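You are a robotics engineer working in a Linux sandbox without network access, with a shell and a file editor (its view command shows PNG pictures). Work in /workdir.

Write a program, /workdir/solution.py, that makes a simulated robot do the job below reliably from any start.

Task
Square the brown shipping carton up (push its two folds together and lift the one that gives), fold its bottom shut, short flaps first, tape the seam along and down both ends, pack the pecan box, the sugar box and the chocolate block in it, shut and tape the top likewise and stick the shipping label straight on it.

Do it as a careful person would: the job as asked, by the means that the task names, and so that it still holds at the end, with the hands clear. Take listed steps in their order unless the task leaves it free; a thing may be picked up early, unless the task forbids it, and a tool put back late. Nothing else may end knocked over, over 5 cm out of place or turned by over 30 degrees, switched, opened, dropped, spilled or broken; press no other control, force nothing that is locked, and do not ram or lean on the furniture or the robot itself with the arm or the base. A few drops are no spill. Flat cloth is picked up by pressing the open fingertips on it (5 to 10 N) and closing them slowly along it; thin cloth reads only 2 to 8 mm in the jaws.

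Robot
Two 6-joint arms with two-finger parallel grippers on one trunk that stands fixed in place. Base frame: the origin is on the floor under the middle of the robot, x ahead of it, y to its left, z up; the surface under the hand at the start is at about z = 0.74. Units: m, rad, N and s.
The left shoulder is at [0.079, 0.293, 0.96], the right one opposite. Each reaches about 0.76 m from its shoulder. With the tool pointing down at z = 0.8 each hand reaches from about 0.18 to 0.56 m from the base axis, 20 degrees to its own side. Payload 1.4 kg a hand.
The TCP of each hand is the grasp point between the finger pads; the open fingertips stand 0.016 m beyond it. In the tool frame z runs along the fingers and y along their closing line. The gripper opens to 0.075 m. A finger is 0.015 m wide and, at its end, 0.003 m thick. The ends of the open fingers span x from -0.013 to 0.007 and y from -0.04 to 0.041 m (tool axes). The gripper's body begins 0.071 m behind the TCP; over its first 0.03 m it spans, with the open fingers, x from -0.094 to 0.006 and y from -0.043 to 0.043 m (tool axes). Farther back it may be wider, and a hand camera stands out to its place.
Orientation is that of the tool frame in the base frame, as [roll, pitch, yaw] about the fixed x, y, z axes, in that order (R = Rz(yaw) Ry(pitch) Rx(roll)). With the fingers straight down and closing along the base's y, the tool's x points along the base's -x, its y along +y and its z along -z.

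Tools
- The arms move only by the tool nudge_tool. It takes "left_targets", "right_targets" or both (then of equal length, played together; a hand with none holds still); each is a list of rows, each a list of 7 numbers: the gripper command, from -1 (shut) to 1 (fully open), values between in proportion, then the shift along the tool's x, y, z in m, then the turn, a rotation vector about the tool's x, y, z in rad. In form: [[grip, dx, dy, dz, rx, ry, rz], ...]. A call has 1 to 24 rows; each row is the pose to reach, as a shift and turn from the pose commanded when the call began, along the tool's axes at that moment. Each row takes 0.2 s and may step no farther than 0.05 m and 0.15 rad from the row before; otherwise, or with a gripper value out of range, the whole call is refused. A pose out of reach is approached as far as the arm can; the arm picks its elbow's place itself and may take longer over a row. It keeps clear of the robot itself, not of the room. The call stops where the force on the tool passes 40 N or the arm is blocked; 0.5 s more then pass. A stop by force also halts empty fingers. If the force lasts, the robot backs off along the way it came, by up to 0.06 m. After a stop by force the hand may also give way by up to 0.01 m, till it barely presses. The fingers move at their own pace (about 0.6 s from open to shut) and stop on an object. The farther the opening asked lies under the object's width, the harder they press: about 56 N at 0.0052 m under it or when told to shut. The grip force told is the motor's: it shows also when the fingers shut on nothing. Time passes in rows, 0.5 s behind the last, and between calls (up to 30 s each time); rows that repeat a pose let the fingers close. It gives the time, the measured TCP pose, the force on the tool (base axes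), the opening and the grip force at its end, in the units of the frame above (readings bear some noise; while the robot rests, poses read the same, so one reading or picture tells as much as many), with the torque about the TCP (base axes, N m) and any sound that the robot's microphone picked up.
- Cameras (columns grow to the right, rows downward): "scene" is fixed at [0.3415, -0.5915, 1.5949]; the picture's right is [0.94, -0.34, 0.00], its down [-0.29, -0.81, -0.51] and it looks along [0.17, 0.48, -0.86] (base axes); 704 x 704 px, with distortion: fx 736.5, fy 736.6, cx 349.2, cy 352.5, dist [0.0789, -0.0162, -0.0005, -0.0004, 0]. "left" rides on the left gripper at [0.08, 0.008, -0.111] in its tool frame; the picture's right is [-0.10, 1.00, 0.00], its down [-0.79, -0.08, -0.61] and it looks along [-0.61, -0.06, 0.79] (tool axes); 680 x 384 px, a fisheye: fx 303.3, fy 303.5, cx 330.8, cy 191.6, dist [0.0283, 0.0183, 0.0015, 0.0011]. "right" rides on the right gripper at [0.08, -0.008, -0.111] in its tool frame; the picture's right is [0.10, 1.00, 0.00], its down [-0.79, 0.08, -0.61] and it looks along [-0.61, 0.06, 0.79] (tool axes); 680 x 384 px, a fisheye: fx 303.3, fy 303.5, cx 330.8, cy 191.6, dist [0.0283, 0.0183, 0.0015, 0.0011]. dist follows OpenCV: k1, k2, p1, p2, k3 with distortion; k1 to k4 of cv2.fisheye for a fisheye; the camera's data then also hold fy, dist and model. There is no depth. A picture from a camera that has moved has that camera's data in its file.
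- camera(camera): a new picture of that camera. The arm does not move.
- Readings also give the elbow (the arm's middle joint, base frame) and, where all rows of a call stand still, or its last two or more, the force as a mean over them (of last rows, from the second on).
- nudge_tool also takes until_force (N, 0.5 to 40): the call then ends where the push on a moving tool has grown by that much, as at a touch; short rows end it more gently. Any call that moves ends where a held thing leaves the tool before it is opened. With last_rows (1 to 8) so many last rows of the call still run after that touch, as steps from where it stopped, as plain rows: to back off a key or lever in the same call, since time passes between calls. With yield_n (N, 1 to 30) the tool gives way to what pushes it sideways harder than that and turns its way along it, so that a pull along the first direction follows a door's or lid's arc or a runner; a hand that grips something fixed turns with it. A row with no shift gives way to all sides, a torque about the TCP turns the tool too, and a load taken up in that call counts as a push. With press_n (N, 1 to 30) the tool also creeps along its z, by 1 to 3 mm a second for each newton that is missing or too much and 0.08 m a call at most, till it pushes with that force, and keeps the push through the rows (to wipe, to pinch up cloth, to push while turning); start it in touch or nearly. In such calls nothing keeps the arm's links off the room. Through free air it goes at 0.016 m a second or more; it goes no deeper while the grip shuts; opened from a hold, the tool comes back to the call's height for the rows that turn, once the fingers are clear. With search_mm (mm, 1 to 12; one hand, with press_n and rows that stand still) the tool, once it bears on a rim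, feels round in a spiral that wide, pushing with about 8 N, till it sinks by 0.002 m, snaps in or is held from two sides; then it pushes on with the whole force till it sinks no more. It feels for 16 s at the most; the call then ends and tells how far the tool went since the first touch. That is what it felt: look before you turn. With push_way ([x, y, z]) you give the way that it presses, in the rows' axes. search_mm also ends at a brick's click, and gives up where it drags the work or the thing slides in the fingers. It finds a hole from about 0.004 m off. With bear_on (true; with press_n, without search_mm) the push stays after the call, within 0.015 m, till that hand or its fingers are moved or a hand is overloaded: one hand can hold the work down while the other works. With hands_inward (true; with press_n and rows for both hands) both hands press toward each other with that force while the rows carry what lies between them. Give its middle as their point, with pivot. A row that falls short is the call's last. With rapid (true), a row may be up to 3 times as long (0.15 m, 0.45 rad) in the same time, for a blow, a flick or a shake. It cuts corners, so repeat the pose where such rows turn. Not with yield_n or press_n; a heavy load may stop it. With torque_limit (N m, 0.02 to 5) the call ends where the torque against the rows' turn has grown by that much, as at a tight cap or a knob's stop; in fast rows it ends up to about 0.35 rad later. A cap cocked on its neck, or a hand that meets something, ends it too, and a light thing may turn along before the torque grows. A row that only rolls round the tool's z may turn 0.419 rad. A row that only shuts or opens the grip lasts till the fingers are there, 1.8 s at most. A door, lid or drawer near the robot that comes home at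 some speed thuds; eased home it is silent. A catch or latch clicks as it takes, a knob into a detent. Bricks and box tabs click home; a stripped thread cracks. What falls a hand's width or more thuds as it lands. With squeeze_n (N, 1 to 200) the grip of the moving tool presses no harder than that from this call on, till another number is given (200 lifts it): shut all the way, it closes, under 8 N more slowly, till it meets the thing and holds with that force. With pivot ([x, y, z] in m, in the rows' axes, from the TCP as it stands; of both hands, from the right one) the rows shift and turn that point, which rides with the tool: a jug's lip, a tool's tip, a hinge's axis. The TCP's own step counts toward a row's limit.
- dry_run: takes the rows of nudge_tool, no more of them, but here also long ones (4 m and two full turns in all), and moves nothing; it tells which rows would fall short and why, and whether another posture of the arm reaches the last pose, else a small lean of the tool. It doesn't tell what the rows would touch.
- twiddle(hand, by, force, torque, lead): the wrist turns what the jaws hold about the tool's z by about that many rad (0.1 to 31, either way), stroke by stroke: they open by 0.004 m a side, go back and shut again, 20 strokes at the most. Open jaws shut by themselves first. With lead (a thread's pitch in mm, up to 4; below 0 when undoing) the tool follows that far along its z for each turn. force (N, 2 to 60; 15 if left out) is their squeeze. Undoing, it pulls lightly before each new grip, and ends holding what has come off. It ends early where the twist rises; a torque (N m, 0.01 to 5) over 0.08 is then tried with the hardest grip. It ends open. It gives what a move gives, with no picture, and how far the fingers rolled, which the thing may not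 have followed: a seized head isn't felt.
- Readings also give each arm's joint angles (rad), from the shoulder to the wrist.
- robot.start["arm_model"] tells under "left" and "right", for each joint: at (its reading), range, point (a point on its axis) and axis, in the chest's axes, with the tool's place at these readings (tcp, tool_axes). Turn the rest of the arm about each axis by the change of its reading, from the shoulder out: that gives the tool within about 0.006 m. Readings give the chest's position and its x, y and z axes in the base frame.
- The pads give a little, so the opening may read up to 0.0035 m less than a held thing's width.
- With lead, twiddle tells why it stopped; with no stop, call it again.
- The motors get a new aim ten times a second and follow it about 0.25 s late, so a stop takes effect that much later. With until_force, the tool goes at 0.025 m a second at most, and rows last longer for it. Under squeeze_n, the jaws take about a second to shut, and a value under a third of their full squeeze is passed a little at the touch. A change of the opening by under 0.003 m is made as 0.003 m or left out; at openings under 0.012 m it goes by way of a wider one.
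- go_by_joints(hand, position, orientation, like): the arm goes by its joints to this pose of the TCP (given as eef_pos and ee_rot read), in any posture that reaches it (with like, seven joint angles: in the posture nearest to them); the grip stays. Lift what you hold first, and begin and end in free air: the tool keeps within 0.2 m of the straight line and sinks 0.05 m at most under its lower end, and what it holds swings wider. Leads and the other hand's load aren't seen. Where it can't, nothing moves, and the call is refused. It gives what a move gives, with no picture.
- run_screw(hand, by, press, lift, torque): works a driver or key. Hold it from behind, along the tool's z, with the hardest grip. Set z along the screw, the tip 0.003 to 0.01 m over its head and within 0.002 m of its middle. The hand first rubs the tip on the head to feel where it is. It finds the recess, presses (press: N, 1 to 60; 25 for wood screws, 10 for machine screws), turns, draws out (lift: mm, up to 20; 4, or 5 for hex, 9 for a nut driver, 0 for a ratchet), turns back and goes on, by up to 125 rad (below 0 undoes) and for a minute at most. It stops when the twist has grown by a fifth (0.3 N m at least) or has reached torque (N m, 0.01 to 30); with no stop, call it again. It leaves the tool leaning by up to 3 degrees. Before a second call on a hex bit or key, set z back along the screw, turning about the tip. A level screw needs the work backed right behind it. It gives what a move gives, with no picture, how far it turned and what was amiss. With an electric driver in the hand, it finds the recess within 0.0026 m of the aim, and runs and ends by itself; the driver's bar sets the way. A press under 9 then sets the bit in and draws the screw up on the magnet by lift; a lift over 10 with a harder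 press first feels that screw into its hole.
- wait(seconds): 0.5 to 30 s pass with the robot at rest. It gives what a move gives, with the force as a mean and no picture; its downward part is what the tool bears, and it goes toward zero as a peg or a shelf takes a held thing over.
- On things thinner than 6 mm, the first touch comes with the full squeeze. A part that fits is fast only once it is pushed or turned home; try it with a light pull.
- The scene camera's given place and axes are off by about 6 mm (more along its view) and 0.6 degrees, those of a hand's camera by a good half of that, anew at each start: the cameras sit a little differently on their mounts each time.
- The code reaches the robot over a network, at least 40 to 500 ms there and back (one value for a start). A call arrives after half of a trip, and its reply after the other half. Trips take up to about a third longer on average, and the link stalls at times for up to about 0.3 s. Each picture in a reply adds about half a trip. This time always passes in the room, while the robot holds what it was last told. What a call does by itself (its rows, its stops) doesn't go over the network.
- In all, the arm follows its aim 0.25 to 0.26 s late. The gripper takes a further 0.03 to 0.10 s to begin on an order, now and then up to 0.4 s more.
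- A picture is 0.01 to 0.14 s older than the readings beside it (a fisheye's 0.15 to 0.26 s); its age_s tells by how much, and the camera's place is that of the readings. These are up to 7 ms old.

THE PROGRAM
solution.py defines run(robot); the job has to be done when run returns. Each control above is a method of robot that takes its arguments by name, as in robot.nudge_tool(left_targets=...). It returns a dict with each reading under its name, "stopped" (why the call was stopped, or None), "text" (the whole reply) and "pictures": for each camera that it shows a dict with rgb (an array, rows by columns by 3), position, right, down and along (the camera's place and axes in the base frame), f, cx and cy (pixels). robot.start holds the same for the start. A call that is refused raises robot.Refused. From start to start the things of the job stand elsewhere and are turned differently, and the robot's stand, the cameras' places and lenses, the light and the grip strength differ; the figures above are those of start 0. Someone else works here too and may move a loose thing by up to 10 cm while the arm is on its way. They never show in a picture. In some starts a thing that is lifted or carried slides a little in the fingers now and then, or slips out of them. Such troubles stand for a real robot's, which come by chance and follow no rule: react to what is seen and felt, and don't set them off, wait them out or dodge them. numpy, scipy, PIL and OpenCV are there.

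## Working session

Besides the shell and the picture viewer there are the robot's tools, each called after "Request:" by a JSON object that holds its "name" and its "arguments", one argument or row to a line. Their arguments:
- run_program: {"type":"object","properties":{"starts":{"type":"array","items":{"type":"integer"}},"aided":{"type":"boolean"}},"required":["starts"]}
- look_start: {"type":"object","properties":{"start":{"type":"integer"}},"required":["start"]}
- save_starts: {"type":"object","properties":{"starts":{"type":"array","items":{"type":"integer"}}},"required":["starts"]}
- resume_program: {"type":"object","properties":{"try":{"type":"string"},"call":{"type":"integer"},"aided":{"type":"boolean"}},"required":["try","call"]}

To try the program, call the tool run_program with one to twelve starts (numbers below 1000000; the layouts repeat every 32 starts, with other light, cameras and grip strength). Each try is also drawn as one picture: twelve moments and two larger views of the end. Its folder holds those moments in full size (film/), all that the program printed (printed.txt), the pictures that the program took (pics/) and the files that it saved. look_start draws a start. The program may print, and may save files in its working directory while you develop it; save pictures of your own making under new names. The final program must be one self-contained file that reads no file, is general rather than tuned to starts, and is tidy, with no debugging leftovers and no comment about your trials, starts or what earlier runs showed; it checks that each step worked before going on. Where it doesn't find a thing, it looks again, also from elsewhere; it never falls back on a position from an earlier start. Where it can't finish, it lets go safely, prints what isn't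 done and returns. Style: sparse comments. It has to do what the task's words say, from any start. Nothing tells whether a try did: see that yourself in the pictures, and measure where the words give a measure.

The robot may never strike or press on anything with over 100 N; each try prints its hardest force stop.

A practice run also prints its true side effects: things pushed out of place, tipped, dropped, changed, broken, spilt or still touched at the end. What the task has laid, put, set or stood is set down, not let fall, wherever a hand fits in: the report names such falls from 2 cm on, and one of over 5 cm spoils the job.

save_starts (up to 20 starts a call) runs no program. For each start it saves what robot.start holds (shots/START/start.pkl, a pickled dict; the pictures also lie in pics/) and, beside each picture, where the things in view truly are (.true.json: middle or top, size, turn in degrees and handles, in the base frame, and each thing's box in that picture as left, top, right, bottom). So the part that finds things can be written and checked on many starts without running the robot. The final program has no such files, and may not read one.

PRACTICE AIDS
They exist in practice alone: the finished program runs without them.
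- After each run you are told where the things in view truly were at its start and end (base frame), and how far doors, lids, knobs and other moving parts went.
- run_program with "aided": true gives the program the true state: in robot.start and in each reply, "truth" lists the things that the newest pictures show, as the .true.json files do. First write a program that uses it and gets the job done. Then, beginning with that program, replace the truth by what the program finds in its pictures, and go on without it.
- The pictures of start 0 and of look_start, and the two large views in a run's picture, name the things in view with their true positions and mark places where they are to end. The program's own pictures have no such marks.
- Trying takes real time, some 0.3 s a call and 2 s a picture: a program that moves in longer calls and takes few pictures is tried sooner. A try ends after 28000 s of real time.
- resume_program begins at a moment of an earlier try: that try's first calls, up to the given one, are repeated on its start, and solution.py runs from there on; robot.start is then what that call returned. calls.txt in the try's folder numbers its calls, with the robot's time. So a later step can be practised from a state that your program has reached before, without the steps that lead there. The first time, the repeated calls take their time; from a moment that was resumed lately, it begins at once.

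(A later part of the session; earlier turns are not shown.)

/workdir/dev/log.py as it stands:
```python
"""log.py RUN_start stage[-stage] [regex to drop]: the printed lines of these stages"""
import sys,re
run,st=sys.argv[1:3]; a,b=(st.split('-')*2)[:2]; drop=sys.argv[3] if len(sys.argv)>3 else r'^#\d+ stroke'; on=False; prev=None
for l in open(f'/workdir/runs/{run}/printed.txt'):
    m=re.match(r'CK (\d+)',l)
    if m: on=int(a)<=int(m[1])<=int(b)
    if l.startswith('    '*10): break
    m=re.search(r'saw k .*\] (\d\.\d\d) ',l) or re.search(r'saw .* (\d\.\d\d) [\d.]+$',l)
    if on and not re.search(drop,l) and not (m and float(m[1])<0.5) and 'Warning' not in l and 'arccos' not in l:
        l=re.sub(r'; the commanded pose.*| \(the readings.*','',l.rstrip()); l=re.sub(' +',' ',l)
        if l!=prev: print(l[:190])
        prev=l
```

View /tmp/a.png

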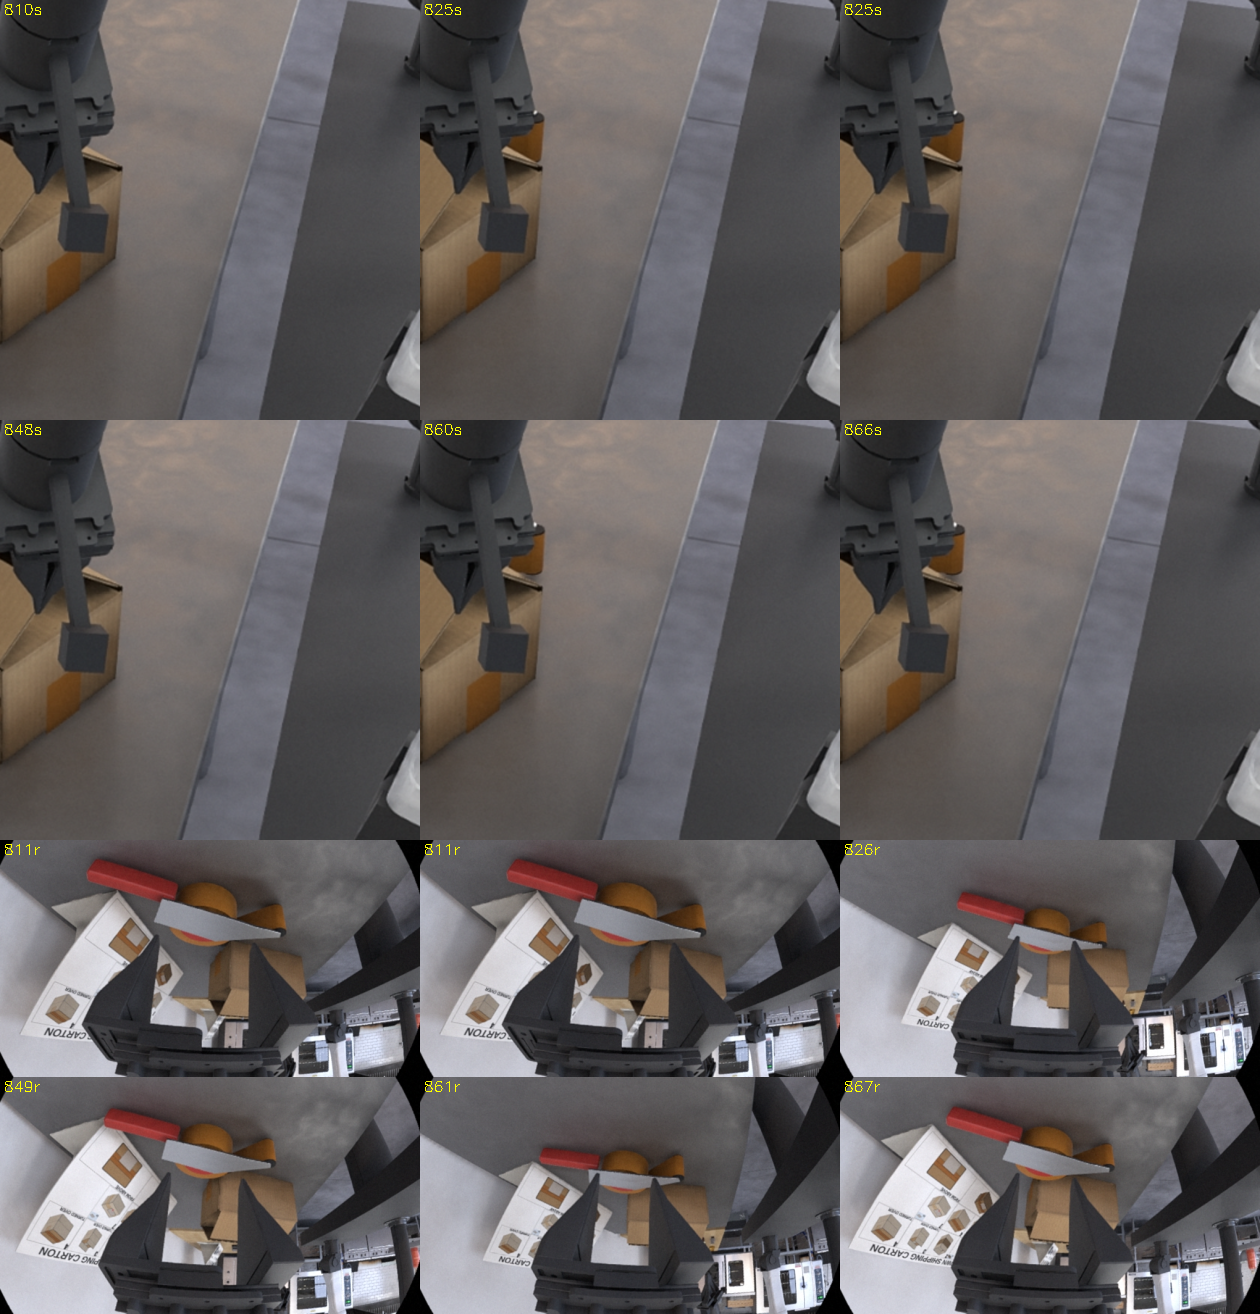

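```bash
cd /workdir; python3 dev/log.py 103_start83 4-4 'match|carton|shoved|saw k' | cut -c1-200 | tail -32; echo ======; python3 dev/log.py 103_start73 4-12 'match|carton|shoved|saw k|^#[0-9]* (to|stroke)' | grep -n -i -E 'left the tool|lie|right \[|shift|drag|gripped tape|STOP|CK|lay_gun|take_gun' | cut -c1-200 | head -60; echo =====;  python3 dev/log.py 103_start82 4-12 'match|carton|shoved|saw k|^#[0-9]* (to|stroke)' | grep -n -i -E 'left the tool|lie|right \[|shift|drag|gripped tape|STOP|CK|lay_gun|take_gun' | cut -c1-200 | head -40
```

```text
#383 drag tape gun [-0.076 0.117 0. ] 0.019 0.026
#389 lie [ 0.516 -0.327 178.19 -3.27 178.999] 25.631
#392 lie [ 0.516 -0.326 178.76 -3.945 177.468] 39.424
#395 lie [ 0.516 -0.327 178.642 -3.71 177.931] 68.393
#395 right [ 0.516 -0.327 178.642 -3.71 177.931] 1 (0.022, array([ 0.45 , -0.29 , 153.642, -0. , 98. ]), np.float64(0.013345021576245782))
#401 gripped tape gun 0.0218 l(322 218 1055) F[-3 -1 6] f[1 1 0] r(614 -354 749) F[ 0 0 -1] f[ 0 -1 2]
#409 lie [ 0.475 -0.273 121.601 1.006 -179.155] 33.092
#412 lie [ 0.473 -0.266 124.592 -0.803 179.361] 56.667
#415 lie [ 0.476 -0.273 127.161 -3.494 -179.818] 83.961
#415 right [ 0.476 -0.273 127.161 -3.494 -179.818] 2 (0.022, array([ 0.45 , -0.29 , 152.161, -0. , 98. ]), np.float64(0.013345021576245893))
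#421 gripped tape gun 0.0218 l(322 218 1055) F[-2 -1 6] f[0 0 0] r(513 -366 748) F[ 0 0 -1] f[-2 0 2]
#429 lie [ 0.476 -0.3 126.236 0.573 179.793] 30.227
#432 lie [ 0.478 -0.296 127.756 -1.639 -179.565] 50.468
#435 lie [ 0.478 -0.297 127.108 -0.685 179.532] 72.123
#435 right [ 0.478 -0.297 127.108 -0.685 179.532] 2 (0.022, array([ 0.45 , -0.29 , 152.108, -0. , 98. ]), np.float64(0.013345021576245671))
#441 gripped tape gun 0.0000 l(322 218 1055) F[-2 -1 6] f[1 0 0] r(540 -396 781) F[ 1 -1 -9] f[-1 0 4]
#447 lie [ 0.52 -0.307 156.22 -4.821 -177.3 ] 29.109
#450 lie [ 0.521 -0.307 156.06 -4.865 -179.307] 46.339
#453 lie [ 0.521 -0.3 151.477 -1.691 -179.723] 75.829
#453 right [ 0.521 -0.3 151.477 -1.691 -179.723] 4 (0.03, array([ 0.4 , -0.39 , 151.477, -9. , -45. ]), np.float64(0.011313164597431834))
#455 off right 34
#456 off right 34 !
#457 off right 33 !
#462 gripped tape gun 0.0000 l(322 219 1055) F[-2 -1 6] f[0 0 1] r(603 -371 783) F[ 4 5 -2] f[-1 -1 2]
#468 lie [ 0.526 -0.302 160.166 -2.888 -179.183] 27.089
#471 lie [ 0.523 -0.301 158.797 -1.384 178.698] 39.534
#474 lie [ 0.527 -0.304 158.387 -1.642 179.447] 67.082
#474 right [ 0.527 -0.304 158.387 -1.642 179.447] 2 (0.03, array([ 0.45 , -0.39 , 158.387, -9. , -45. ]), np.float64(0.012106253928096779))
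#475 off right 35
#476 off right 35 !
#477 off right 35 !
#482 gripped tape gun 0.0000 l(322 218 1055) F[-3 -1 6] f[1 1 1] r(615 -366 786) F[ 4 5 -2] f[-1 -1 2]
======
1:CK 4 call 134 time 251 real 627
4:CK 4swivelled call 150 time 271 real 682
5:CK 4held call 187 time 334 real 805
6:#190 lie [ 0.529 -0.397 9.405 -2.066 4.75 ] 41.178
8:#190 shift [ 0.505 -0.414 9.631] [ 0.506 -0.393 75. ] [True, False, False, False] 0.065 9
10:#197 gripped tape gun 0.0218 l(327 206 1063) F[0 0 0] f[0 0 0] r(448 -439 755) F[0 0 0] f[ 0 -1 1]
11:#205 lie [ 0.502 -0.371 75.81 -2.104 2.219] 35.218
14:#211 gripped tape gun 0.0218 l(327 207 1063) F[0 0 0] f[ 0 -1 0] r(508 -451 755) F[ 0 0 -1] f[0 0 2]
26:stopped in row 14 (right hand): the held thing left the tool
27:#213 take_gun:1854 go:842 move:2413 move:837
28:#219 lie [ 0.597 -0.249 139.971 -21.588 -81.813] 82.299
29:#222 lie [ 0.602 -0.242 139.145 -21.566 -85.58 ] 152.4
30:#225 lie [ 0.601 -0.242 139.982 -21.149 -86.932] 212.805
31:#225 right [ 0.601 -0.242 139.982 -21.149 -86.932] 2 (0.022, array([ 0.45 , -0.29 , 139.982, -0. , 0. ]), np.float64(0.015279070032078998))
32:#232 gripped tape gun 0.0218 l(327 207 1063) F[0 0 0] f[0 0 0] r(688 -296 786) F[ 2 1 -1] f[ 0 -1 0]
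33:#240 lie [ 0.457 -0.297 137.524 1.879 -2.919] 43.977
35:#240 shift [ 0.486 -0.31 140.499] [ 0.506 -0.393 75. ] [False, False, True, False] 0.032 9
37:#247 gripped tape gun 0.0218 l(326 207 1063) F[0 0 0] f[-1 0 0] r(550 -333 756) F[ 0 0 -1] f[2 0 2]
38:#255 lie [ 0.501 -0.368 75.918 -2.21 1.8 ] 35.247
41:#261 gripped tape gun 0.0218 l(326 207 1063) F[0 0 0] f[-1 0 0] r(507 -451 753) F[ 0 0 -1] f[0 0 1]
57:#323 lie [ 0.572 -0.548 114.453 -21.765 -83.314] 45.736
58:#326 lie [ 0.574 -0.546 112.933 -21.616 -81.797] 91.002
59:#329 lie [ 0.575 -0.545 113.437 -21.925 -82.172] 140.007
60:#329 right [ 0.575 -0.545 113.437 -21.925 -82.172] 1 (0.022, array([ 0.45 , -0.29 , 138.437, -0. , 0. ]), np.float64(0.015279070032078998))
61:#336 gripped tape gun 0.0218 l(338 221 1058) F[-2 -1 4] f[0 0 1] r(630 -634 785) F[0 1 0] f[ 0 -1 0]
62:#344 lie [ 0.45 -0.294 136.377 0.142 -3.866] 45.541
64:#344 shift [ 0.477 -0.307 138.066] [ 0.505 -0.394 75.035] [False, False, True, False] 0.042 9
66:#351 gripped tape gun 0.0218 l(337 222 1058) F[-2 -1 4] f[0 1 1] r(540 -335 758) F[ 0 0 -2] f[1 0 1]
67:#359 lie [ 0.508 -0.363 75.972 -4.287 -5.304] 34.197
69:CK 5 call 359 time 610 real 1555
74:CK 6 call 392 time 669 real 1758
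85:CK 7 call 422 time 707 real 1890
94:CK 8 call 450 time 747 real 2031
97:#454 fetch chocolate block 0.021 [ 0.271 0.232 104.648]
100:#463 gripped chocolate block 0.0500 l(267 248 746) F[-3 -1 14] f[0 0 1] r(298 -242 981) F[-1 0 2] f[0 0 0]
105:CK 9 call 480 time 784 real 2131
111:#508 tucked 147 135 l(422 44 818) F[-4 5 -1] f[ 0 -6 6] r(422 -123 815) F[ 0 -3 -2] f[0 3 1]
114:CK 10 call 515 time 849 real 2333
120:CK 10swivelled call 533 time 870 real 2402
121:CK 10held call 569 time 931 real 2582
122:#572 lie [ 0.507 -0.365 78.201 -4.939 -3.207] 33.684
125:#580 gripped tape gun 0.0218 l(332 200 986) F[0 0 0] f[0 0 0] r(513 -448 756) F[ 0 0 -1] f[0 0 1]
132:CK 11 call 640 time 1043 real 2919
139:CK 11laid call 662 time 1073 real 2999
142:CK 12 call 688 time 1152 real 3138
143:#691 lie [ 0.513 -0.355 77.679 -3.997 -5.059] 35.63
145:#691 shift [ 0.512 -0.388 75.315] [ 0.506 -0.406 10.944] [True, False, False, False] 0.027 9
147:#699 gripped tape gun 0.0218 l(334 202 984) F[0 0 0] f[1 0 0] r(514 -456 758) F[ 0 0 -1] f[-2 0 0]
148:#707 lie [ 0.529 -0.393 9.637 -0.778 5.471] 40.006
=====
1:CK 4 call 134 time 277 real 656
4:CK 4swivelled call 150 time 300 real 698
5:CK 4held call 187 time 371 real 842
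6:#190 lie [ 0.578 -0.29 14.682 -0.552 3.428] 74.114
8:#190 shift [ 0.553 -0.305 13.999] [ 0.551 -0.317 75. ] [True, False, False, False] 0.077 9
10:#197 gripped tape gun 0.0217 l(330 206 1063) F[0 0 0] f[0 0 0] r(492 -335 755) F[ 0 0 -1] f[ 0 -1 1]
11:#205 lie [ 0.551 -0.286 77.6 -4.867 -3.507] 74.31
14:#211 gripped tape gun 0.0217 l(329 207 1062) F[0 0 0] f[ 0 -1 -1] r(556 -369 754) F[ 0 0 -1] f[ 1 -1 2]
25:stopped in row 12 (right hand): the held thing left the tool
26:#213 take_gun:1854 go:842 move:2413 move:837
27:#219 lie [ 0.602 -0.164 156.698 1.116 -1.413] 80.774
29:#219 shift [ 0.635 -0.169 157.936] [ 0.543 -0.406 60. ] [False, False, True, False] -0.054 1
30:#219 drag tape gun [-0.139 -0.019 0. ] -0.023 -0.017
32:#226 lie [ 0.47 -0.182 156.901 -0.354 -0.732] 59.714
34:#226 shift [ 0.499 -0.19 157.11 ] [ 0.521 -0.377 75. ] [False, False, False, True] 0.024 9
36:#233 gripped tape gun 0.0217 l(329 207 1063) F[0 0 0] f[1 0 0] r(574 -197 757) F[ 0 0 -1] f[1 1 1]
37:#241 lie [ 0.517 -0.346 77.803 -3.828 -4.362] 77.556
40:#247 gripped tape gun 0.0217 l(329 207 1063) F[0 0 0] f[ 0 0 -1] r(524 -432 753) F[ 0 0 -1] f[-1 0 0]
48:CK 4held call 282 time 544 real 1216
49:#285 lie [ 0.521 -0.349 77.707 -4.122 -4.227] 78.511
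52:#293 gripped tape gun 0.0217 l(330 227 1088) F[0 0 0] f[0 0 0] r(530 -430 756) F[ 0 0 -1] f[1 0 0]
60:CK 4held call 328 time 621 real 1444
61:#331 lie [ 0.531 -0.306 78.212 -3.322 -1.071] 78.939
64:#339 gripped tape gun 0.0217 l(289 249 1101) F[0 0 0] f[-1 0 -1] r(542 -385 753) F[ 0 0 -1] f[0 0 1]
75:stopped in row 10 (right hand): the held thing left the tool
76:#341 take_gun:1854 go:842 move:2413 move:837
77:#347 lie [ 0.55 -0.163 -157.15 -1.166 -1.686] 88.718
79:#347 shift [ 0.574 -0.146 -157.922] [ 0.551 -0.317 75. ] [False, False, True, False] -0.054 1
80:#347 drag tape gun [-0.028 -0.011 0. ] 0.021 0.033
82:#354 lie [ 0.519 -0.171 -159.237 -0.539 -0.565] 52.865
84:#354 shift [ 0.543 -0.156 -157.947] [ 0.551 -0.317 75. ] [False, False, False, True] 0.015 9
86:#360 gripped tape gun 0.0217 l(289 249 1101) F[0 0 0] f[ 0 0 -1] r(606 -109 758) F[ 0 0 -1] f[2 0 1]
87:#370 lie [ 0.55 -0.286 76.27 -4.368 -3.653] 74.79
90:#377 gripped tape gun 0.0217 l(289 249 1101) F[0 0 0] f[1 1 0] r(555 -370 753) F[ 0 0 -1] f[ 1 -1 1]
93:#379 take_gun:1855 travel:890
94:#388 lie [ 0.549 -0.287 78.42 -4.547 -4.108] 73.723
97:#395 gripped tape gun 0.0217 l(289 249 1101) F[0 0 0] f[0 0 0] r(555 -367 752) F[0 0 0] f[1 0 1]
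108:stopped in row 13 (right hand): the held thing left the tool
109:#396 take_gun:1854 go:842 move:2413 move:837
110:#402 lie [ 0.484 -0.292 128.926 0.515 -0.66 ] 77.232
```

```bash
cd /workdir; sed -n 1,217p src/a_kin.py
```

```text
"""Squares a flat carton, tapes its bottom, packs it, tapes its top and labels it."""
import itertools
from contextlib import contextmanager, suppress
from functools import partial
from typing import NamedTuple

import cv2
import numpy as np
from scipy.spatial.distance import cdist
from scipy.spatial.transform import Rotation

X, Y, Z = np.eye(3)
SIDE = {'left': 1, 'right': -1}
OTHER = {'left': 'right', 'right': 'left'}
TABLE = 0.74
rad, deg, norm = np.radians, np.degrees, np.linalg.norm


class Trouble(Exception):
    """A step that did not work out."""


# ---------------------------------------------------------------- geometry

def vec(*a):
    return np.array(a, float)


def unit(v):
    return np.asarray(v, float) / norm(v)


def sin(degrees):
    return np.sin(rad(degrees))


def cos(degrees):
    return np.cos(rad(degrees))


def wrap(degrees, period=360):
    return (degrees + period / 2) % period - period / 2


def rotv(v):
    return cv2.Rodrigues(np.asarray(v, float))[0]


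def logr(R):
    return Rotation.from_matrix(R).as_rotvec()


def Rx(degrees):
    return rotv(X * rad(degrees))


def Ry(degrees):
    return rotv(Y * rad(degrees))


def Rz(degrees):
    return rotv(Z * rad(degrees))


def cross(a, b):
    return vec(a[1] * b[2] - a[2] * b[1], a[2] * b[0] - a[0] * b[2], a[0] * b[1] - a[1] * b[0])


def frame(z, x):
    z = unit(z)
    x = unit(x - z * (x @ z))
    return np.column_stack([x, cross(z, x), z])


def heading(v):
    return deg(np.arctan2(v[1], v[0]))


def box(centre, size, R=np.eye(3)):
    return np.asarray(centre, float), R, np.asarray(size, float) / 2


def placed(boxes, p, R):
    return [(p + R @ c, R @ A, half) for c, A, half in boxes]


def distance(boxes, P):
    """How far each point lies outside the nearest box."""
    c, R, half = (np.array(column) for column in zip(*boxes))
    d = np.abs((P - c[:, None]) @ R) - half[:, None]
    return (norm(np.maximum(d, 0), axis=-1) + np.minimum(d.max(-1), 0)).min(0)


def lattice(boxes, step):
    """Points that fill the boxes."""
    out = []
    for c, R, half in boxes:
        ticks = [np.linspace(-h, h, int(2 * h / step) + 2) if h > 0.003 else [0] for h in half]
        out.append(c + np.array(list(itertools.product(*ticks))) @ R.T)
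    return np.vstack(out)


def balls(a, b, n, r, r2=None):
    return np.column_stack([np.linspace(a, b, n), np.linspace(r, r2 or r, n)])


def apart(A, B):
    """The gap between two sets of balls."""
    return (cdist(A[:, :3], B[:, :3]) - A[:, 3:] - B[:, 3]).min()


# ---------------------------------------------------------------- the arms

DOWN = frame(-Z, -X)
TIP = vec(0, 0, 0.016)
LOW = vec(-2.583, -1.536, 0.035, -1.536, 0.035, -2.059)
HIGH = vec(3.019, 2.059, 3.054, 1.536, 3.107, 2.059)
STIFFNESS = vec(80, 80, 80, 10, 10, 10)
TRUNK = [box([0, 0, 0.8], [0.1, 0.1, 1.6]), box([0.06, 0, 0.872], [0.23, 0.9, 0.054]),
         *(box([0.06, y, 0.95], [0.11, 0.11, 0.12]) for y in (-0.3, 0.3))]


def ik(h, p, R):
    """Joint angles for a tool pose, and the least distance to a joint limit (below 0: out of reach)."""
    s, z = SIDE[h], R[:, 2]
    w = p - 0.1663 * z - 0.044 * R[:, 0] - vec(0.06, 0.3 * s, 0.96)
    az = np.arctan2(w[1], w[0])
    e, n = vec(np.cos(az), np.sin(az), 0), vec(-np.sin(az), np.cos(az), 0)
    pitch = np.arctan2(z @ e, z[2]) % (2 * np.pi)
    a, b = w @ e - 0.02 - 0.074 * np.sin(pitch), w[2] - 0.074 * np.cos(pitch)
    l1, l2 = 0.264, np.hypot(0.06, 0.245)
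    c = (a * a + b * b - l1 * l1 - l2 * l2) / (2 * l1 * l2)
    bend = np.arccos(np.clip(c, -1, 1))
    q2 = np.arctan2(a, b) - np.arctan2(l2 * np.sin(bend), l1 + l2 * np.cos(bend))
    q3 = bend + np.arctan2(0.06, 0.245)
    x0 = np.cos(pitch) * e - np.sin(pitch) * Z
    q6 = -s * np.arctan2(R[:, 0] @ cross(z, x0), R[:, 0] @ x0)
    q = vec(-s * az, q2, q3, pitch - q2 - q3, np.arccos(np.clip(-s * (z @ n), -1, 1)), q6)
    return q, min((q - LOW).min(), (HIGH - q).min(), 10 * (l1 + l2 - np.hypot(a, b)) - 0.015)


def links(h, q):
    """Shoulder, elbow, fourth joint and wrist."""
    e = vec(np.cos(q[0]), -SIDE[h] * np.sin(q[0]), 0)
    upper, fore, across, last = (np.sin(t) * e + np.cos(t) * Z
                                 for t in (q[1], q[1] + q[2], q[1] + q[2] + np.pi / 2, q[1] + q[2] + q[3]))
    shoulder = vec(0.06, 0.3 * SIDE[h], 0.96) + 0.02 * e
    elbow = shoulder + 0.264 * upper
    fourth = elbow + 0.245 * fore - 0.06 * across
    return shoulder, elbow, fourth, fourth + 0.074 * last


def fk(h, q):
    s = SIDE[h]
    R = rotv(Z * -s * q[0]) @ rotv(Y * q[1:4].sum()) @ rotv(X * s * (np.pi / 2 - q[4])) @ rotv(Z * -s * q[5])
    return links(h, q)[3] + 0.1663 * R[:, 2] + 0.044 * R[:, 0], R


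def axes(h, q):
    """A point on each joint's axis, and its direction."""
    s = SIDE[h]
    shoulder, elbow, fourth, wrist = links(h, q)
    A = rotv(Z * -s * q[0])
    B = A @ rotv(Y * q[1:4].sum())
    z = B @ rotv(X * s * (np.pi / 2 - q[4])) @ Z
    return (np.array([vec(0.06, 0.3 * s, 0.96), shoulder, elbow, fourth, wrist, wrist]),
            np.array([-s * Z, A @ Y, A @ Y, A @ Y, -s * B @ X, -s * z]))


def torques(h, q, point, force):
    P, A = axes(h, q)
    return (A * np.cross(point - P, force)).sum(1)


def own_weight(h, q):
    """Roughly the torques that the arm's weight puts on its joints."""
    P, A = axes(h, q)
    p, R = fk(h, q)
    middles = np.array([(P[1] + P[2]) / 2, (P[2] + P[3]) / 2, (P[3] + P[4]) / 2, p + R @ vec(-0.04, 0, -0.11)])
    borne = vec(14, 10, 4.5, 8) * (np.arange(6)[:, None] < [2, 3, 4, 6])
    levers = borne @ middles - borne.sum(1)[:, None] * P
    return A[:, 1] * levers[:, 0] - A[:, 0] * levers[:, 1]


def loaded(h, p, R, *loads):
    """The pose to command so that the soft arm rests at (p, R) while it exerts these (point, force) loads."""
    q = ik(h, p, R)[0]
    return fk(h, q + sum(torques(h, q, point, force) for point, force in loads) / STIFFNESS)


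def touch(h, point, R, force=np.zeros(3), at=TIP):
    """The command that brings the tool's point `at` to `point`, pushing with `force`."""
    return loaded(h, point - R @ at, R, (point, force))


def back(pose, by):
    return pose[0] - by * pose[1][:, 2], pose[1]


def hand_balls(width):
    """The gripper with its camera as balls (x, y, z, radius) in the tool frame."""
    parts = [balls([-0.044, 0, -0.11], [-0.044, 0, -0.15], 3, 0.03), balls([0, 0, -0.118], [0.08, 0, -0.115], 6, 0.01, 0.019)]
    for s, (x0, x1) in itertools.product((-1, 1), ((0.002, -0.005), (-0.004, -0.044), (-0.008, -0.083))):
        parts.append(balls([x0, s * (width / 2 + 0.002), 0.012], [x1, s * (width / 2 + 0.012), -0.052], 7, 0.005, 0.013))
    parts += [balls([-0.081, y, -0.086], [-0.007, y, -0.086], 5, 0.017) for y in (-0.029, 0, 0.029)]
    return np.vstack(parts)


def arm_balls(h, q, hand):
    p, R = fk(h, q)
    shoulder, elbow, fourth, wrist = links(h, q)
    motor = unit(cross(rotv(Z * -SIDE[h] * q[0]) @ Y, wrist - fourth))
    return np.vstack([np.column_stack([p + hand[:, :3] @ R.T, hand[:, 3]]),
                      balls(shoulder, elbow, 5, 0.05), balls(elbow, fourth, 8, 0.05, 0.04), balls(fourth, wrist, 2, 0.04),
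                      balls(wrist - 0.03 * motor, wrist - 0.065 * motor, 2, 0.037)])
```

```bash
cd /workdir; for r in runs/103_*; do echo "$r: $(grep -h 'in hand' $r/printed.txt | sed 's/.*in hand//' | cut -c1-45 | tr -s ' ' | tr '\n' ';')"; done; grep -l 'left the tool' runs/*/printed.txt | wc -l; grep -H -A1 'left the tool' runs/*/printed.txt | grep -v '^--' | sed 's/printed.txt//; s/the held thing left the tool//' | grep -v STOP | cut -c1-130 | tail -50; python3 dev/log.py 103_start83 4-4 'match|carton|shoved|saw k' | cut -c1-200 | sed -n 1,75p | grep -v '^#[0-9]* *\[' | tail -22
```

```text
runs/103_start64:  [ 0.001 -0. 0.002 0.751] 0.885 0.244; [ 0. -0.001 0.001 1.755] 0.918 0.244;
runs/103_start68:  [-0.003 -0.001 0.001 0.5 ] 0.966 0.236; [-0.002 -0. 0.002 0.204] 0.902 0.244;
runs/103_start72:  [ 0.001 -0. 0.002 -0.352] 0.953 0.256; [ 0.001 -0. 0.002 -0.388] 0.938 0.256;
runs/103_start73:  [-0.003 -0.001 0. 0.651] 0.952 0.252; [-0.001 -0.001 0.002 -0.337] 0.94 0.268;
runs/103_start76:  [ 0.003 0. 0.002 -0.753] 0.839 0.248; [0.001 0. 0.002 0.1 ] 0.951 0.244;
runs/103_start77:  [-0.002 0. 0.001 -0.323] 0.968 0.248; [-0.003 0. -0.001 2.226] 0.983 0.236;
runs/103_start80:  [0.001 0. 0.001 1.358] 0.952 0.248; [0.003 0.001 0.002 0.762] 0.952 0.248;
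runs/103_start81:  [-0.001 -0.002 0. 1.294] 0.933 0.24; [-0. -0.001 0.001 0.499] 0.875 0.256;
runs/103_start82:  [-0. -0.002 0.001 2.151] 0.949 0.236; [-0.015 0.001 0. -1.571] 0.19 0.168;
runs/103_start83:  [ 0.002 -0.001 0.003 -3.467] 0.657 0.28; [ 0.001 -0.001 0.003 -5.615] 0.583 0.288;
runs/103_start84:  [ 0.001 0. 0.003 -1.111] 0.97 0.268; [ 0.001 0. 0.003 -0.251] 0.969 0.26;
runs/103_start85:  [-0.002 -0.001 -0.001 1.5 ] 0.966 0.236; [-0.001 -0.001 0.001 -0.478] 0.984 0.252;
35
runs/101_start6/:stopped in row 7 (left hand): ; the commanded pose is now the measured one
runs/101_start6/-#375 pack:2001 approach:1028 travel:834 go:778 move:2242 move:774
runs/101_start6/:stopped in row 5 (left hand): ; the commanded pose is now the measured one
runs/101_start6/-#392 pack:2000 pick:1950 go:778 move:2242 move:774
runs/101_start6/:FAIL pack: stopped in row 7 (left hand): ; the commanded pose is now the measured one
runs/101_start6/-SLIP #392 1.6s l(460 255 829)
runs/101_start6/:FAIL pack: stopped in row 5 (left hand): ; the commanded pose is now the measured one
runs/101_start6/-[9]
runs/102_start1/:
runs/102_start1/-#72 lie [   0.522   -0.172 -168.618  -22.812  -90.062] 62.143
runs/102_start10/:
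runs/102_start10/-#72 lie [ 0.831 -0.638 11.95   0.     0.   ] 0.0
runs/102_start14/:
runs/102_start14/-#73 lie [  0.6    -0.171 143.072 -20.927 -81.771] 46.94
runs/102_start14/:
runs/102_start14/-#233 lie [  0.584  -0.15  162.426  -7.222   2.307] 29.888
runs/102_start20/:
runs/102_start20/-#73 lie [   0.565   -0.207 -160.393   -1.737  -89.803] 38.542
runs/102_start20/:stopped in row 10 (right hand): ; the commanded pose is now the measured one
runs/102_start20/-#112 lie [   0.583   -0.241 -135.106   -2.552  178.367] 15.099
runs/102_start20/:FAIL stopped in row 10 (right hand): 
runs/102_start20/-END the tape gun is not to be seen
runs/102_start31/:
runs/102_start31/-#73 lie [  0.713  -0.061 106.481  -4.989  -3.355] 68.761
runs/102_start31/:
runs/102_start31/-#118 lie [   0.559   -0.098 -161.836   -3.518   -3.376] 79.283
runs/102_start5/:
runs/102_start5/-#74 lie [   0.737   -0.131  -24.177  -22.439 -126.957] 24.676
runs/102_start5/:
runs/102_start5/-#131 lie [   0.656    0.057 -107.878   -0.755   -3.212] 48.23
runs/103_start68/:stopped in row 5 (right hand): ; the commanded pose is now the measured one
runs/103_start68/-#357 pack:2167 pick:2117 go:842 move:2413 move:837
runs/103_start68/:FAIL pack: stopped in row 5 (right hand): ; the commanded pose is now the measured one
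runs/103_start68/-[8]
runs/103_start73/:stopped in row 14 (right hand): ; the commanded pose is now the measured one
runs/103_start73/-#213 take_gun:1854 go:842 move:2413 move:837
runs/103_start73/:FAIL gun: stopped in row 14 (right hand): ; the commanded pose is now the measured one
runs/103_start73/-SLIP #311 8.1s r(586 -236 1151)
runs/103_start82/:stopped in row 12 (right hand): ; the commanded pose is now the measured one
runs/103_start82/-#213 take_gun:1854 go:842 move:2413 move:837
runs/103_start82/:stopped in row 10 (right hand): ; the commanded pose is now the measured one
runs/103_start82/-#341 take_gun:1854 go:842 move:2413 move:837
runs/103_start82/:stopped in row 13 (right hand): ; the commanded pose is now the measured one
runs/103_start82/-#396 take_gun:1854 go:842 move:2413 move:837
runs/103_start82/:he held thing left the tool; the commanded pose is now the measured one
runs/103_start82/-FAIL gun: the right hand has no free way to [0.57 0.06 1.18]
runs/103_start82/:FAIL gun: stopped in row 13 (right hand): ; the commanded pose is now the measured one
runs/103_start82/-FAIL gun: the right hand has no free way to [0.57 0.06 1.18]
runs/103_start83/:stopped in row 4 (left hand): ; the commanded pose is now the measured one
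runs/103_start83/-#601 pack:2168 approach:1115 travel:898 go:842 move:2413 move:837
#291 stroke [-0.126 -0.046 85. 6. 0.3 ] e (2 0 4) F [ 0.9 6. -1.4] rip
#292 stroke [-0.126 -0.03 85. 6. 0.7 ] e (1 0 3) F [ 1. 6. -1.3] rip
#293 stroke [-0.126 -0.012 85. 6. 0.7 ] e (1 -1 4) F [ 1. 6. -1.7] rip
#294 stroke [-0.126 -0.005 85. 1. 0.7 ] e (-1 -6 2) F [ 0.7 1.5 -0.7]
#295 stroke [-0.126 0.022 85. 0.3 0.7 ] e (0 0 4) F [ 0.6 0.5 -0.8]
#296 stroke [-0.103 0.02 85. 0.7 0.5 ] e (7 3 6) F [-0.4 0.5 -0.8]
#297 stroke [-0.103 0.014 85. 0.6 -2. ] e (9 2 10) F [-0.4 -0.2 -4.2] rip
#298 stroke [-0.103 0.014 85. 0.6 -6. ] e (4 1 8) F [-0.6 -0.4 -8.1]
#299 stroke [-0.09 0.014 85. 0.6 -6. ] e (3 -7 8) F [-0.5 0. -7.9]
#303 stroke [-0.07 0.014 75.128 0.7 -6. ] e (-1 -7 7) F [-0. 0.5 -7.6] rip
#304 stroke [-0.036 0.014 68.503 0.7 -6. ] e (-1 -4 9) F [ 0.4 0.5 -7.6] rip
#305 stroke [-0.002 0.014 61.877 0.7 -6. ] e (1 -1 8) F [ 0.5 0.4 -7.7] rip
#306 stroke [ 0.032 0.014 55.251 0.7 -6. ] e (0 3 9) F [ 0.7 0.3 -7.9] rip
#307 stroke [ 0.066 0.014 48.626 0.7 -6. ] e (-1 5 9) F [ 0.6 0.1 -7.8] rip
#308 stroke [ 0.1 0.014 42. 0.7 -6. ] e (-3 2 9) F [ 0.9 -0. -8.3] rip
#309 stroke [ 0.11 0.014 40. 0.7 -1. ] e (-5 10 -5) F [-0.8 0.5 -1. ]
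#310 stroke [ 0.136 0.014 40. 0.7 -0.3 ] e (-6 6 -13) F [-1.2 0.8 0.3]
#312 stroke [ 0.134 -0.011 40. 0.5 -0.7 ] e (-5 4 -13) F [-0.4 0.6 0.2]
#313 stroke [ 0.126 -0.011 40. -2. -0.6 ] e (-10 -8 -8) F [-0.1 -1. 0.2]
#314 stroke [ 0.126 -0.012 40. -5. -0.6 ] e (-9 -11 -5) F [ 0.7 -4.2 -0.5] rip
#315 stroke [ 0.126 -0.03 40. -5. -0.6 ] e (0 -10 5) F [ 0.1 -4.1 -0.7]
#316 stroke [ 0.126 -0.048 40. -5. -0.6 ] e (1 -10 3) F [ 0.3 -4.4 -1.2] rip
```

```bash
cd /workdir; cat dev/hooks.py | head -150; cat dev/b7.py; cat dev/sim.py
```

```text
import base64, pickle, time, traceback
np.set_printoptions(precision=3, suppress=True, linewidth=200)
OUT = []


class Done(Exception): pass


class Spy:
    def __init__(s, robot): s.robot, s.start, s.n, s.truth, s.Refused = robot, robot.start, 0, {}, robot.Refused
    def __getattr__(s, name):
        def call(**kw):
            r = getattr(s.robot, name)(**kw); s.n += 1
            if name == 'camera': s.truth = {t['name'].replace('brown shipping carton', 'c'): t for t in r.get('truth') or []}
            return r
        return call


def true_carton(T):
    walls = [n for n in T if n.endswith('wall')]
    if not walls: return None
    h = -unit(T[walls[0]]['axis']); a = None
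    for n, t in T.items():
        if 'flap' not in n: continue
        s = n.split(); ax = np.array(t['axis']) * (1 if s[2] == 'top' else -1)
        if s[1] in ('front', 'back'): a = ax * (1 if s[1] == 'back' else -1); break
        a = np.cross(ax * (1 if s[1] == 'left' else -1), h) * -1
    if a is None: return None
    a = unit(a - h * (a @ h)); w = np.cross(h, a)
    th = T[walls[0]]['now'] if 'back' not in walls[0] else 180 - T[walls[0]]['now']
    off = {'left': 0.11175 * a, 'right': -0.11175 * a, 'back': 0.08175 * (-cos(th) * a + sin(th) * w)}
    c = np.mean([np.array(T[n]['centre']) - off[n.split()[1]] for n in walls], 0)
    return c, np.column_stack([a, w, h]), th, {''.join(x[0] for x in n.split()[1:3]): round(t['now']) for n, t in sorted(T.items()) if 'flap' in n}


def mm(v): return '(' + ' '.join('%d' % round(x * 1e3) for x in v) + ')'
def xyy(p): return '(%d %d %d)' % (round(p[0] * 1e3), round(p[1] * 1e3), round(p[2]))


class Dev(Job):
    pending = None
    def say(s, *a, quiet=False):
        line = ' '.join(str(np.round(x, 3)) if isinstance(x, (np.ndarray, float)) else str(x) for x in a)
        print('#%d' % s.robot.n, line)
        if not quiet and LOUD(s.stage): OUT.append(line)
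    def shoot(s, name):
        v = super().shoot(name); s.seen.update(s.robot.truth)
        s.shots.append(dict(n=s.robot.n, name=name, read=v.read, hands=v.hands, told=v.told, f=v.f, c=v.c, k=v.k, fisheye=v.fisheye, grey=v.grey, truth=s.robot.truth, stage=s.stage))
        return v
    def move(s, *a, **kw):
        s.seen = {}; t = s.reply['time']
        try: return super().move(*a, **kw)
        except Trouble as e:
            if not isinstance(e, Slipped):
                print('STOP', ' '.join('%s%s f%s' % (h[0], mm(s.tip(h)), np.round(s.reply[h + '_contact_force']).astype(int)) for h in SIDE), s.reply['text'].split('stops so far')[-1][:400].replace('\n', ' ')); raise
            OUT.append('SLIP #%d %.1fs %s' % (s.robot.n, s.reply['time'] - t, ' '.join(h[0] + mm(s.pose(h)[0]) for h in a[0]))); print(OUT[-1], s.reply['text'][:300]); raise
    def truth_line(s):
        k = true_carton(s.seen)
        if k is None: return 'unseen'
        c, K, th, fl = k
        tilt = deg(np.arccos(np.abs(K[2]).max()))
        return 'c%s y%d th%d%s %s' % (mm(c), wrap(heading(K[:, 0]) - 90 if abs(K[2, 0]) < 0.7 else heading(K[:, 1]), 180), th, ' tilt%d' % tilt if tilt > 2 else '', ' '.join('%s%d' % x for x in fl.items() if abs(x[1]) > 2))
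    def peek(s, tag, cam=None):
        hands = ' '.join('%s%s F%s f%s' % (h[0], mm(s.tip(h)), s.push(h, s.tip(h)).round().astype(int), np.round(s.reply[h + '_contact_force']).astype(int)) for h in SIDE)
        if not PEEK(s.stage): return s.say(tag, hands, quiet=True)
        for c in [cam] if cam else ('scene', 'left', 'right'):
            if cam or true_carton(s.seen) is None: s.shoot(c)
        things = ' '.join('%s%s y%d t%d' % (n[:3], mm(t['centre']), t['yaw'], t['tilt']) for n, t in s.seen.items() if n in GOODS and cam)
        s.say(tag, s.truth_line(), things); s.say('   ', hands, quiet=True)
    def peek_gun(s, k, cam=None):
        if not PEEK(s.stage): return
        if cam: s.shoot(cam)
        for c in ('scene', 'left', 'right'):
            s.shoot(c); t = s.seen.get('red tape gun'); K = true_carton(s.seen)
            if t and K: break
        else: return
        u = K[1][:, 0] * np.sign(K[1][:, 0] @ k.u); k = k._replace(c=K[0], R=frame(Z, cross(u, Z)))
        g = vec(*t['centre']); d = vec(*t['handles'][0]) - g
        beta = deg(np.arctan2(d[2], d @ k.u) + np.arctan2(0.017, 0.0935)); side = deg(np.arcsin(d @ k.v / 0.095))
        r = g + gun_axes(k, beta) @ ROLLER - k.at(0, 0, 0) - k.v * sin(side) * 0.14
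        s.say('roller true', mm(k.R.T @ r), 'b%d s%d' % (beta, side), 'est', mm(s.last_at), s.truth_line())
    def log_off(s, h, off, loud=False):
        print('#%d off %s %d%s' % (s.robot.n, h, off * 1e3, ' !' * loud))
        if loud: OUT.append('OFF %s %d' % (h[0], off * 1e3))
    def log_stroke(s, st, want, at, g, G):
        s.last_at = at
        s.say('stroke', np.array(want), 'e', mm(at - vec(0, *want[:2])), 'F', (st.k.R.T @ s.push('right', g + G @ ROLLER, (g + G @ GUN_MIDDLE, GUN_WEIGHT * Z))).round(1), s.reply.get('heard') or '', quiet=True)
    def log_match(s, name, guess, place, share, length):
        T, e = {**s.first, **s.seen}, ''
        t = T.get({'tape gun': 'red tape gun', 'label': 'shipping label', 'flat carton': 'c back wall'}.get(name, name))
        if t:
            p = vec(*t['centre'][:2], t.get('yaw', 0) + 90 * (name == 'label'))
            if name == 'flat carton': yaw = heading(-vec(*t['axis'])); p = vec(*(vec(*t['centre']) + Rz(yaw) @ Y * 0.08)[:2], yaw)
            e = xyy(vec(*(place - p)[:2], wrap(place[2] - p[2], 180)))
        s.say('saw', name[:7], xyy(place), 'e' + e, '%.2f %.1f' % (share, length), quiet=share > 0.7 and name != 'flat carton')
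    def log_carton(s, guess, k, share, length):
        s.say('saw k', xyy(k.place), 'sk%d' % k.skew, np.round(k.upper).astype(int), '%.2f %.1f' % (share, length), '|', s.truth_line())
    def log_label(s, off, share, length, values):
        t, K, k, T = s.seen.get('shipping label'), true_carton(s.seen), s.carton, ''
        if t and K:
            u = K[1][:, 0] * np.sign(K[1][:, 0] @ k.u); kt = k._replace(c=K[0], R=frame(Z, cross(u, Z)))
            T = 'true %s y%.1f t%d %s' % (mm(kt.R.T @ (vec(*t['centre']) - kt.at(LABEL_V, 0, 0))), wrap(t['yaw'] - heading(kt.v), 180), t['tilt'], t['foot_top_z'])
        s.say('label', mm(off[:2]), '%.1f %.2f %.1f' % (off[2], share, length), T)
    def checkpoint(s, tag):
        d = {k: v for k, v in s.__dict__.items() if k not in ('robot', 'reply', 'shots', 'seen', 'rig', 'carton', 'views', 'look_again', 'kinds')}
        d.update(error=s.rig.error, grey=s.rig.greys, k=s.carton and tuple(s.carton), calls=s.robot.n)
        pickle.dump(d, open('ck_%s%s.pkl' % (s.stage, tag), 'wb'))
        print('CK %s%s call %d time %.0f real %.0f' % (s.stage, tag, s.robot.n, s.reply['time'], time.time() - s.t0))
    def skip(s, i):
        if i < s.stage: return True
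        s.stage = i; s.checkpoint(''); OUT.append('[%d]' % i)
        if i > LAST: raise Done
    def failed(s, name, trouble):
        OUT.append('FAIL %s: %s' % (name, str(trouble)[:150])); print('#%d' % s.robot.n, ' '.join('%s:%d' % (f.name, f.lineno) for f in traceback.extract_tb(trouble.__traceback__)))
        if STRICT and s.stage > 1 and sum(l.startswith('FAIL') and 'carton up' not in l for l in OUT[OUT.index('[2]') if '[2]' in OUT else 0:]) >= STRICT: s.shoot('scene'); raise Done


def develop(robot):
    job = Dev(Spy(robot)); job.shots, job.seen, job.stage = [], {}, 0
    job.first = {t['name'].replace('brown shipping carton', 'c'): t for t in robot.start.get('truth') or []}
    if STATE:
        d = pickle.loads(base64.b64decode(STATE)); job.rig.error, grey, k = d.pop('error'), d.pop('grey'), d.pop('k'); job.rig.greys = {n: g if isinstance(g, list) else [g] for n, g in grey.items()}
        job.carton, job.robot.n = k and Carton(*k), d.pop('calls'); job.__dict__.update(d)
        for h in SIDE:
            if norm(job.sent[h][0] - job.read(h)[0]) > 0.012 and not len(job.load[h]):
                OUT.append('RESYNC ' + h); job.reply = job.robot.go_by_joints(hand=h, position=list(job.reply[h + '_eef_pos']), orientation=list(job.reply[h + '_ee_rot']))
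                job.sent[h], job.opening[h] = job.read(h), job.width(h)
    job.t0 = time.time()
    try:
        BODY(job) if BODY else job.work()
    except Done: pass
    except Exception: OUT.append(traceback.format_exc()[-600:])
    pickle.dump((job.shots, job.rig.error), open('shots.pkl', 'wb'))
    print("\t" * 0 + " " * (2200 - min(TAIL, len('\n'.join(OUT)))) + '\n' + '\n'.join(OUT)[-TAIL:] + '\ncalls %d time %.0f real %.0f' % (job.robot.n, job.reply['time'], time.time() - job.t0))

def arm_drop(job, n):
    spy = job.robot; real = spy.robot
    def nudge(**kw):
        rows = kw.get('right_targets')
        if rows and len(job.load['right']) and job.drop is not None:
            if job.drop < len(rows):
                rows = [list(r) for r in rows[:job.drop + 3]]; rows += [list(rows[-1])] * (job.drop + 3 - len(rows)) if len(rows) < 22 else []
                for r in rows[job.drop:]: r[0] = 0.5
                job.drop = None; r = real.nudge_tool(right_targets=rows); spy.n += 2
                r = dict(real.go_by_joints(hand='right', position=list(r['right_eef_pos']), orientation=list(r['right_ee_rot'])))
                r['stopped'] = 'the held thing left the tool'; job.opening['right'] = 0.056
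                return r
            job.drop -= len(rows)
        spy.n += 1
        return real.nudge_tool(**kw)
    spy.nudge_tool = nudge; job.drop = n

def BODY(job):
    job.survey(); job.stage = 4
    rng = np.random.default_rng(int(job.home[0] * 1e5))
    class Landed(Exception): pass
    spot, right, drag = job.spot_gun, job.right_gun, job.drag
    def spot_gun(*a):
        n = job.robot.n; p = spot(*a); t = job.seen.get('red tape gun')
        if job.gun_lie is not None or not t or t['tilt'] > 8 or job.was:
            OUT.append('#%d+%d %s|%s' % (n, job.robot.n - n, t and '%s y%d t%d' % (mm(t['centre']), t['yaw'], t['tilt']), 'flat' if job.gun_lie is None else job.gun_lie[2:].round().astype(int)))
        job.was = job.gun_lie is not None
        return p
    def drag2(*a): OUT.append('drag'); return drag(*a)
    job.spot_gun, job.drag, job.was, bad = spot_gun, drag2, False, 0
    for trial in range(5):
        k = carton(SEAM_PLACE, STANDING, AJAR, SHUT if rng.random() < 0.5 else OPEN); job.expect(k)
        n = int(rng.integers(22, 36)); arm_drop(job, n)
        def failed(name, trouble):
            if isinstance(trouble, Slipped) and job.armed: job.armed = False; job.lay_gun(TAPING_GRIP); raise Landed
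            OUT.append('FAIL %s' % str(trouble)[:60])
        job.failed, job.armed = failed, True
        try:
            grip = job.take_gun(k, lambda grip: Stroke(job, k, grip).pose(*POISED))
            job.drop = None; job.lay_gun(grip); OUT.append('no drop'); continue
        except Landed: pass
        except Trouble as t: OUT.append('END %s' % t); return
        job.drop = None; OUT.append('row %d' % n); m = len(OUT)
        try: job.find_gun()
        except Trouble as t: OUT.append('END %s' % t); return
        bad += len(OUT) > m
        if bad > 1: break
    try: job.bring_gun(job.home); OUT.append('home')
    except Trouble as t: OUT.append('END %s' % t)
"""Kinematic stand-in: sim.py starts... ; prints troubles, least clearances and joint margins per stage"""
import sys,inspect,traceback,os
exec(open('/workdir/dev/lib.py').read())
L=pickle.load(open('/workdir/dev/layouts.pkl','rb'))
class Fake:
    class Refused(Exception): pass
    def __init__(s,st):
        s.r={k:v for k,v in st.items() if k!='pictures'}; s.start=dict(s.r); s.n=0; s.rows=0
    def nudge_tool(s,**kw):
        s.n+=1; s.r['stopped']=None; s.r['heard']='rip snap'
        for h in SIDE:
            rows=kw.get(h+'_targets')
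            if not rows: continue
            A=np.vstack([np.zeros(7),rows]); assert 1<=len(rows)<=24
            assert norm(np.diff(A[:,1:4],axis=0),axis=1).max()<=0.05
            assert max(norm(logr(rotv(a).T@rotv(b))) for a,b in zip(A[:,4:],A[1:,4:]))<=0.15
            p,R=vec(*s.r[h+'_eef_pos']),rpy(s.r[h+'_ee_rot'])
            s.r[h+'_eef_pos']=p+R@A[-1,1:4]; s.r[h+'_ee_rot']=Rotation.from_matrix(R@rotv(A[-1,4:])).as_euler('xyz'); s.r[h+'_width']=(A[-1,0]+1)*0.0375
        s.rows+=len(A)-1
        return dict(s.r)
    def wait(s,seconds): s.n+=1; return dict(s.r)
def caller(skip=('move','go','both','jaws','settle','step','caller','withdraw','to','rows')):
    f=sys._getframe()
    while f.f_code.co_name in skip: f=f.f_back
    return '%s:%d'%(f.f_code.co_name,f.f_lineno) if f.f_code.co_name!='travel' else 'travel<%s:%d'%(f.f_back.f_code.co_name,f.f_back.f_lineno)
class Sim(Job):
    pics=0
    def say(s,*a,**k):
        if LOUD: print('   ',*[np.round(x,3) if isinstance(x,(np.ndarray,float)) else x for x in a])
    def peek(s,*a): pass
    log_off=log_match=log_carton=log_stroke=checkpoint=peek_gun=peek
    def skip(s,i): s.stage=i; return i>LAST
    def failed(s,name,t): s.notes.append('FAIL[%d] %s @%s'%(s.stage,t,' '.join('%s:%d'%(f.name,f.lineno) for f in traceback.extract_tb(t.__traceback__)[1:5]))); raise StopIteration
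    def shoot(s,name): s.pics+=1
    def calibrate(s):
        for n,p in s.true.items(): s.note(n,p)
    def match(s,name,views,guess,*a): s.note(name,guess); return guess
    def seek(s,name,views): return s.places[name]
    def spot_gun(s,views=()):
        s.watch(vec(*s.places['tape gun'][:2],TABLE+0.03),['right'],0.36,0); return s.places['tape gun']
    def match_carton(s,views,k,**kw): return k.put(k.place),1
    def gun_in_hand(s,grip): return grip
    def sight_roller(s,k,grip): return k
    def taped(s): return True
    def see_label(s,*a): return np.zeros(3)
    def push_folds(s,pose,*steps,**o): s.both(pose,*steps,**o); return 0
    def tip(s,h,*a):
        return super().tip(h,*a)
    def press_flap(s,h,name,pose,counter):
        k=s.carton; f=5.5 if name in SIDE else 8.5
        for a,x in((0,0),(24,f),(41,f),(58,f),(75,f),(90,f+4)): s.move({h:[pose(k,h,a,x,max(0,a-24))],OTHER[h]:[counter(x*cos(a-14))]},step=0.01)
        return k
    def note_flaps(s,before,tips):
        if before.upper[0]<30 and len(tips)==2 and o.get('one'): s.expect(s.carton._replace(upper=(0,0,0,0)))
    def drag_flat(s):
        goal=s.flat_spot(s.places['flat carton']); old=s.find
        seen=[]
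        def find(name,*a):
            if seen: s.note(name,goal)
            seen.append(1); return old(name,*a)
        s.find=find; r=super().drag_flat(); s.find=old; return r
    def jaws(s,h,opening,**o):
        super().jaws(h,opening,**o); f=sys._getframe(1)
        if opening==0 and 'squeeze_n' in o: s.reply[h+'_width']=s.robot.r[h+'_width']=f.f_locals.get('width',0.003*(s.stage<11))
    def move(s,ways,step=0.015,turn=0.1,*a,**kw):
        rows=s.rows(ways,step,turn); who=caller()
        if not who.startswith('travel'):
          n=len(next(iter(rows.values())))
          for i in range(0,n,2) if n>1 else [0]:
            B={}
            for h in SIDE:
                q,m=ik(h,*(rows[h][i] if h in rows else s.aim(h))); B[h]=arm_balls(h,q,s.shape(h))
                if h not in rows: continue
                if m<0.0: s.worst(who,h[0]+' limit',m*100)
                for name,boxes in {**s.world,'trunk':TRUNK}.items():
                    b=B[h][:len(s.shape(h))] if name=='trunk' else B[h]
                    if name in('carton','flat carton','table') or (name==sys._getframe(2).f_locals.get('name')): continue
                    if name=='tape gun' and who.split(':')[0] in('close_in','let_gun_go','shift_gun'): continue
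                    d=(distance(boxes,b[:,:3])-b[:,3]).min()
                    if d<0: s.worst(who,h[0]+' '+name,d*1e3)
            d=apart(*B.values())
            if d<0.0: s.worst(who,'arms',d*1e3)
        return super().move(ways,step,turn,*a,**kw)
    def worst(s,who,what,d): key='[%d]%s %s'%(s.stage,who.split(':')[0] if not LOUD else who,what); s.bad[key]=min(s.bad.get(key,0),d)
    def expect(s,k):
        super().expect(k); P=lattice(k.plates(),0.02)
        for name,boxes in s.world.items():
            if name not in('carton','table') and (d:=distance(boxes,P).min())<0: s.worst(caller(('expect','caller','see_carton')),'carton in '+name,d*1e3)
if os.path.exists('/workdir/dev/sim_extra.py'): exec(open('/workdir/dev/sim_extra.py').read())
o=dict(a.split('=') for a in sys.argv[1:] if '=' in a); LAST=int(o.get('last',99)); LOUD=int(o.get('loud',0))
for n in [int(a) for a in sys.argv[1:] if '=' not in a] or range(32):
    job=Sim(Fake(pickle.load(open(f'/workdir/shots/{n}/start.pkl','rb')))); job.true=L[n]; job.notes=[]; job.bad={}; t=time.time()
    try: job.work()
    except StopIteration: pass
    except Exception: job.notes.append(traceback.format_exc()[-700:])
    print(n,'calls %d rows %d pics %d %.0fs'%(job.robot.n,job.robot.rows,job.pics,time.time()-t),'; '.join('%s %d'%x for x in job.bad.items() if x[1]<=-1),*job.notes,flush=True)
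```

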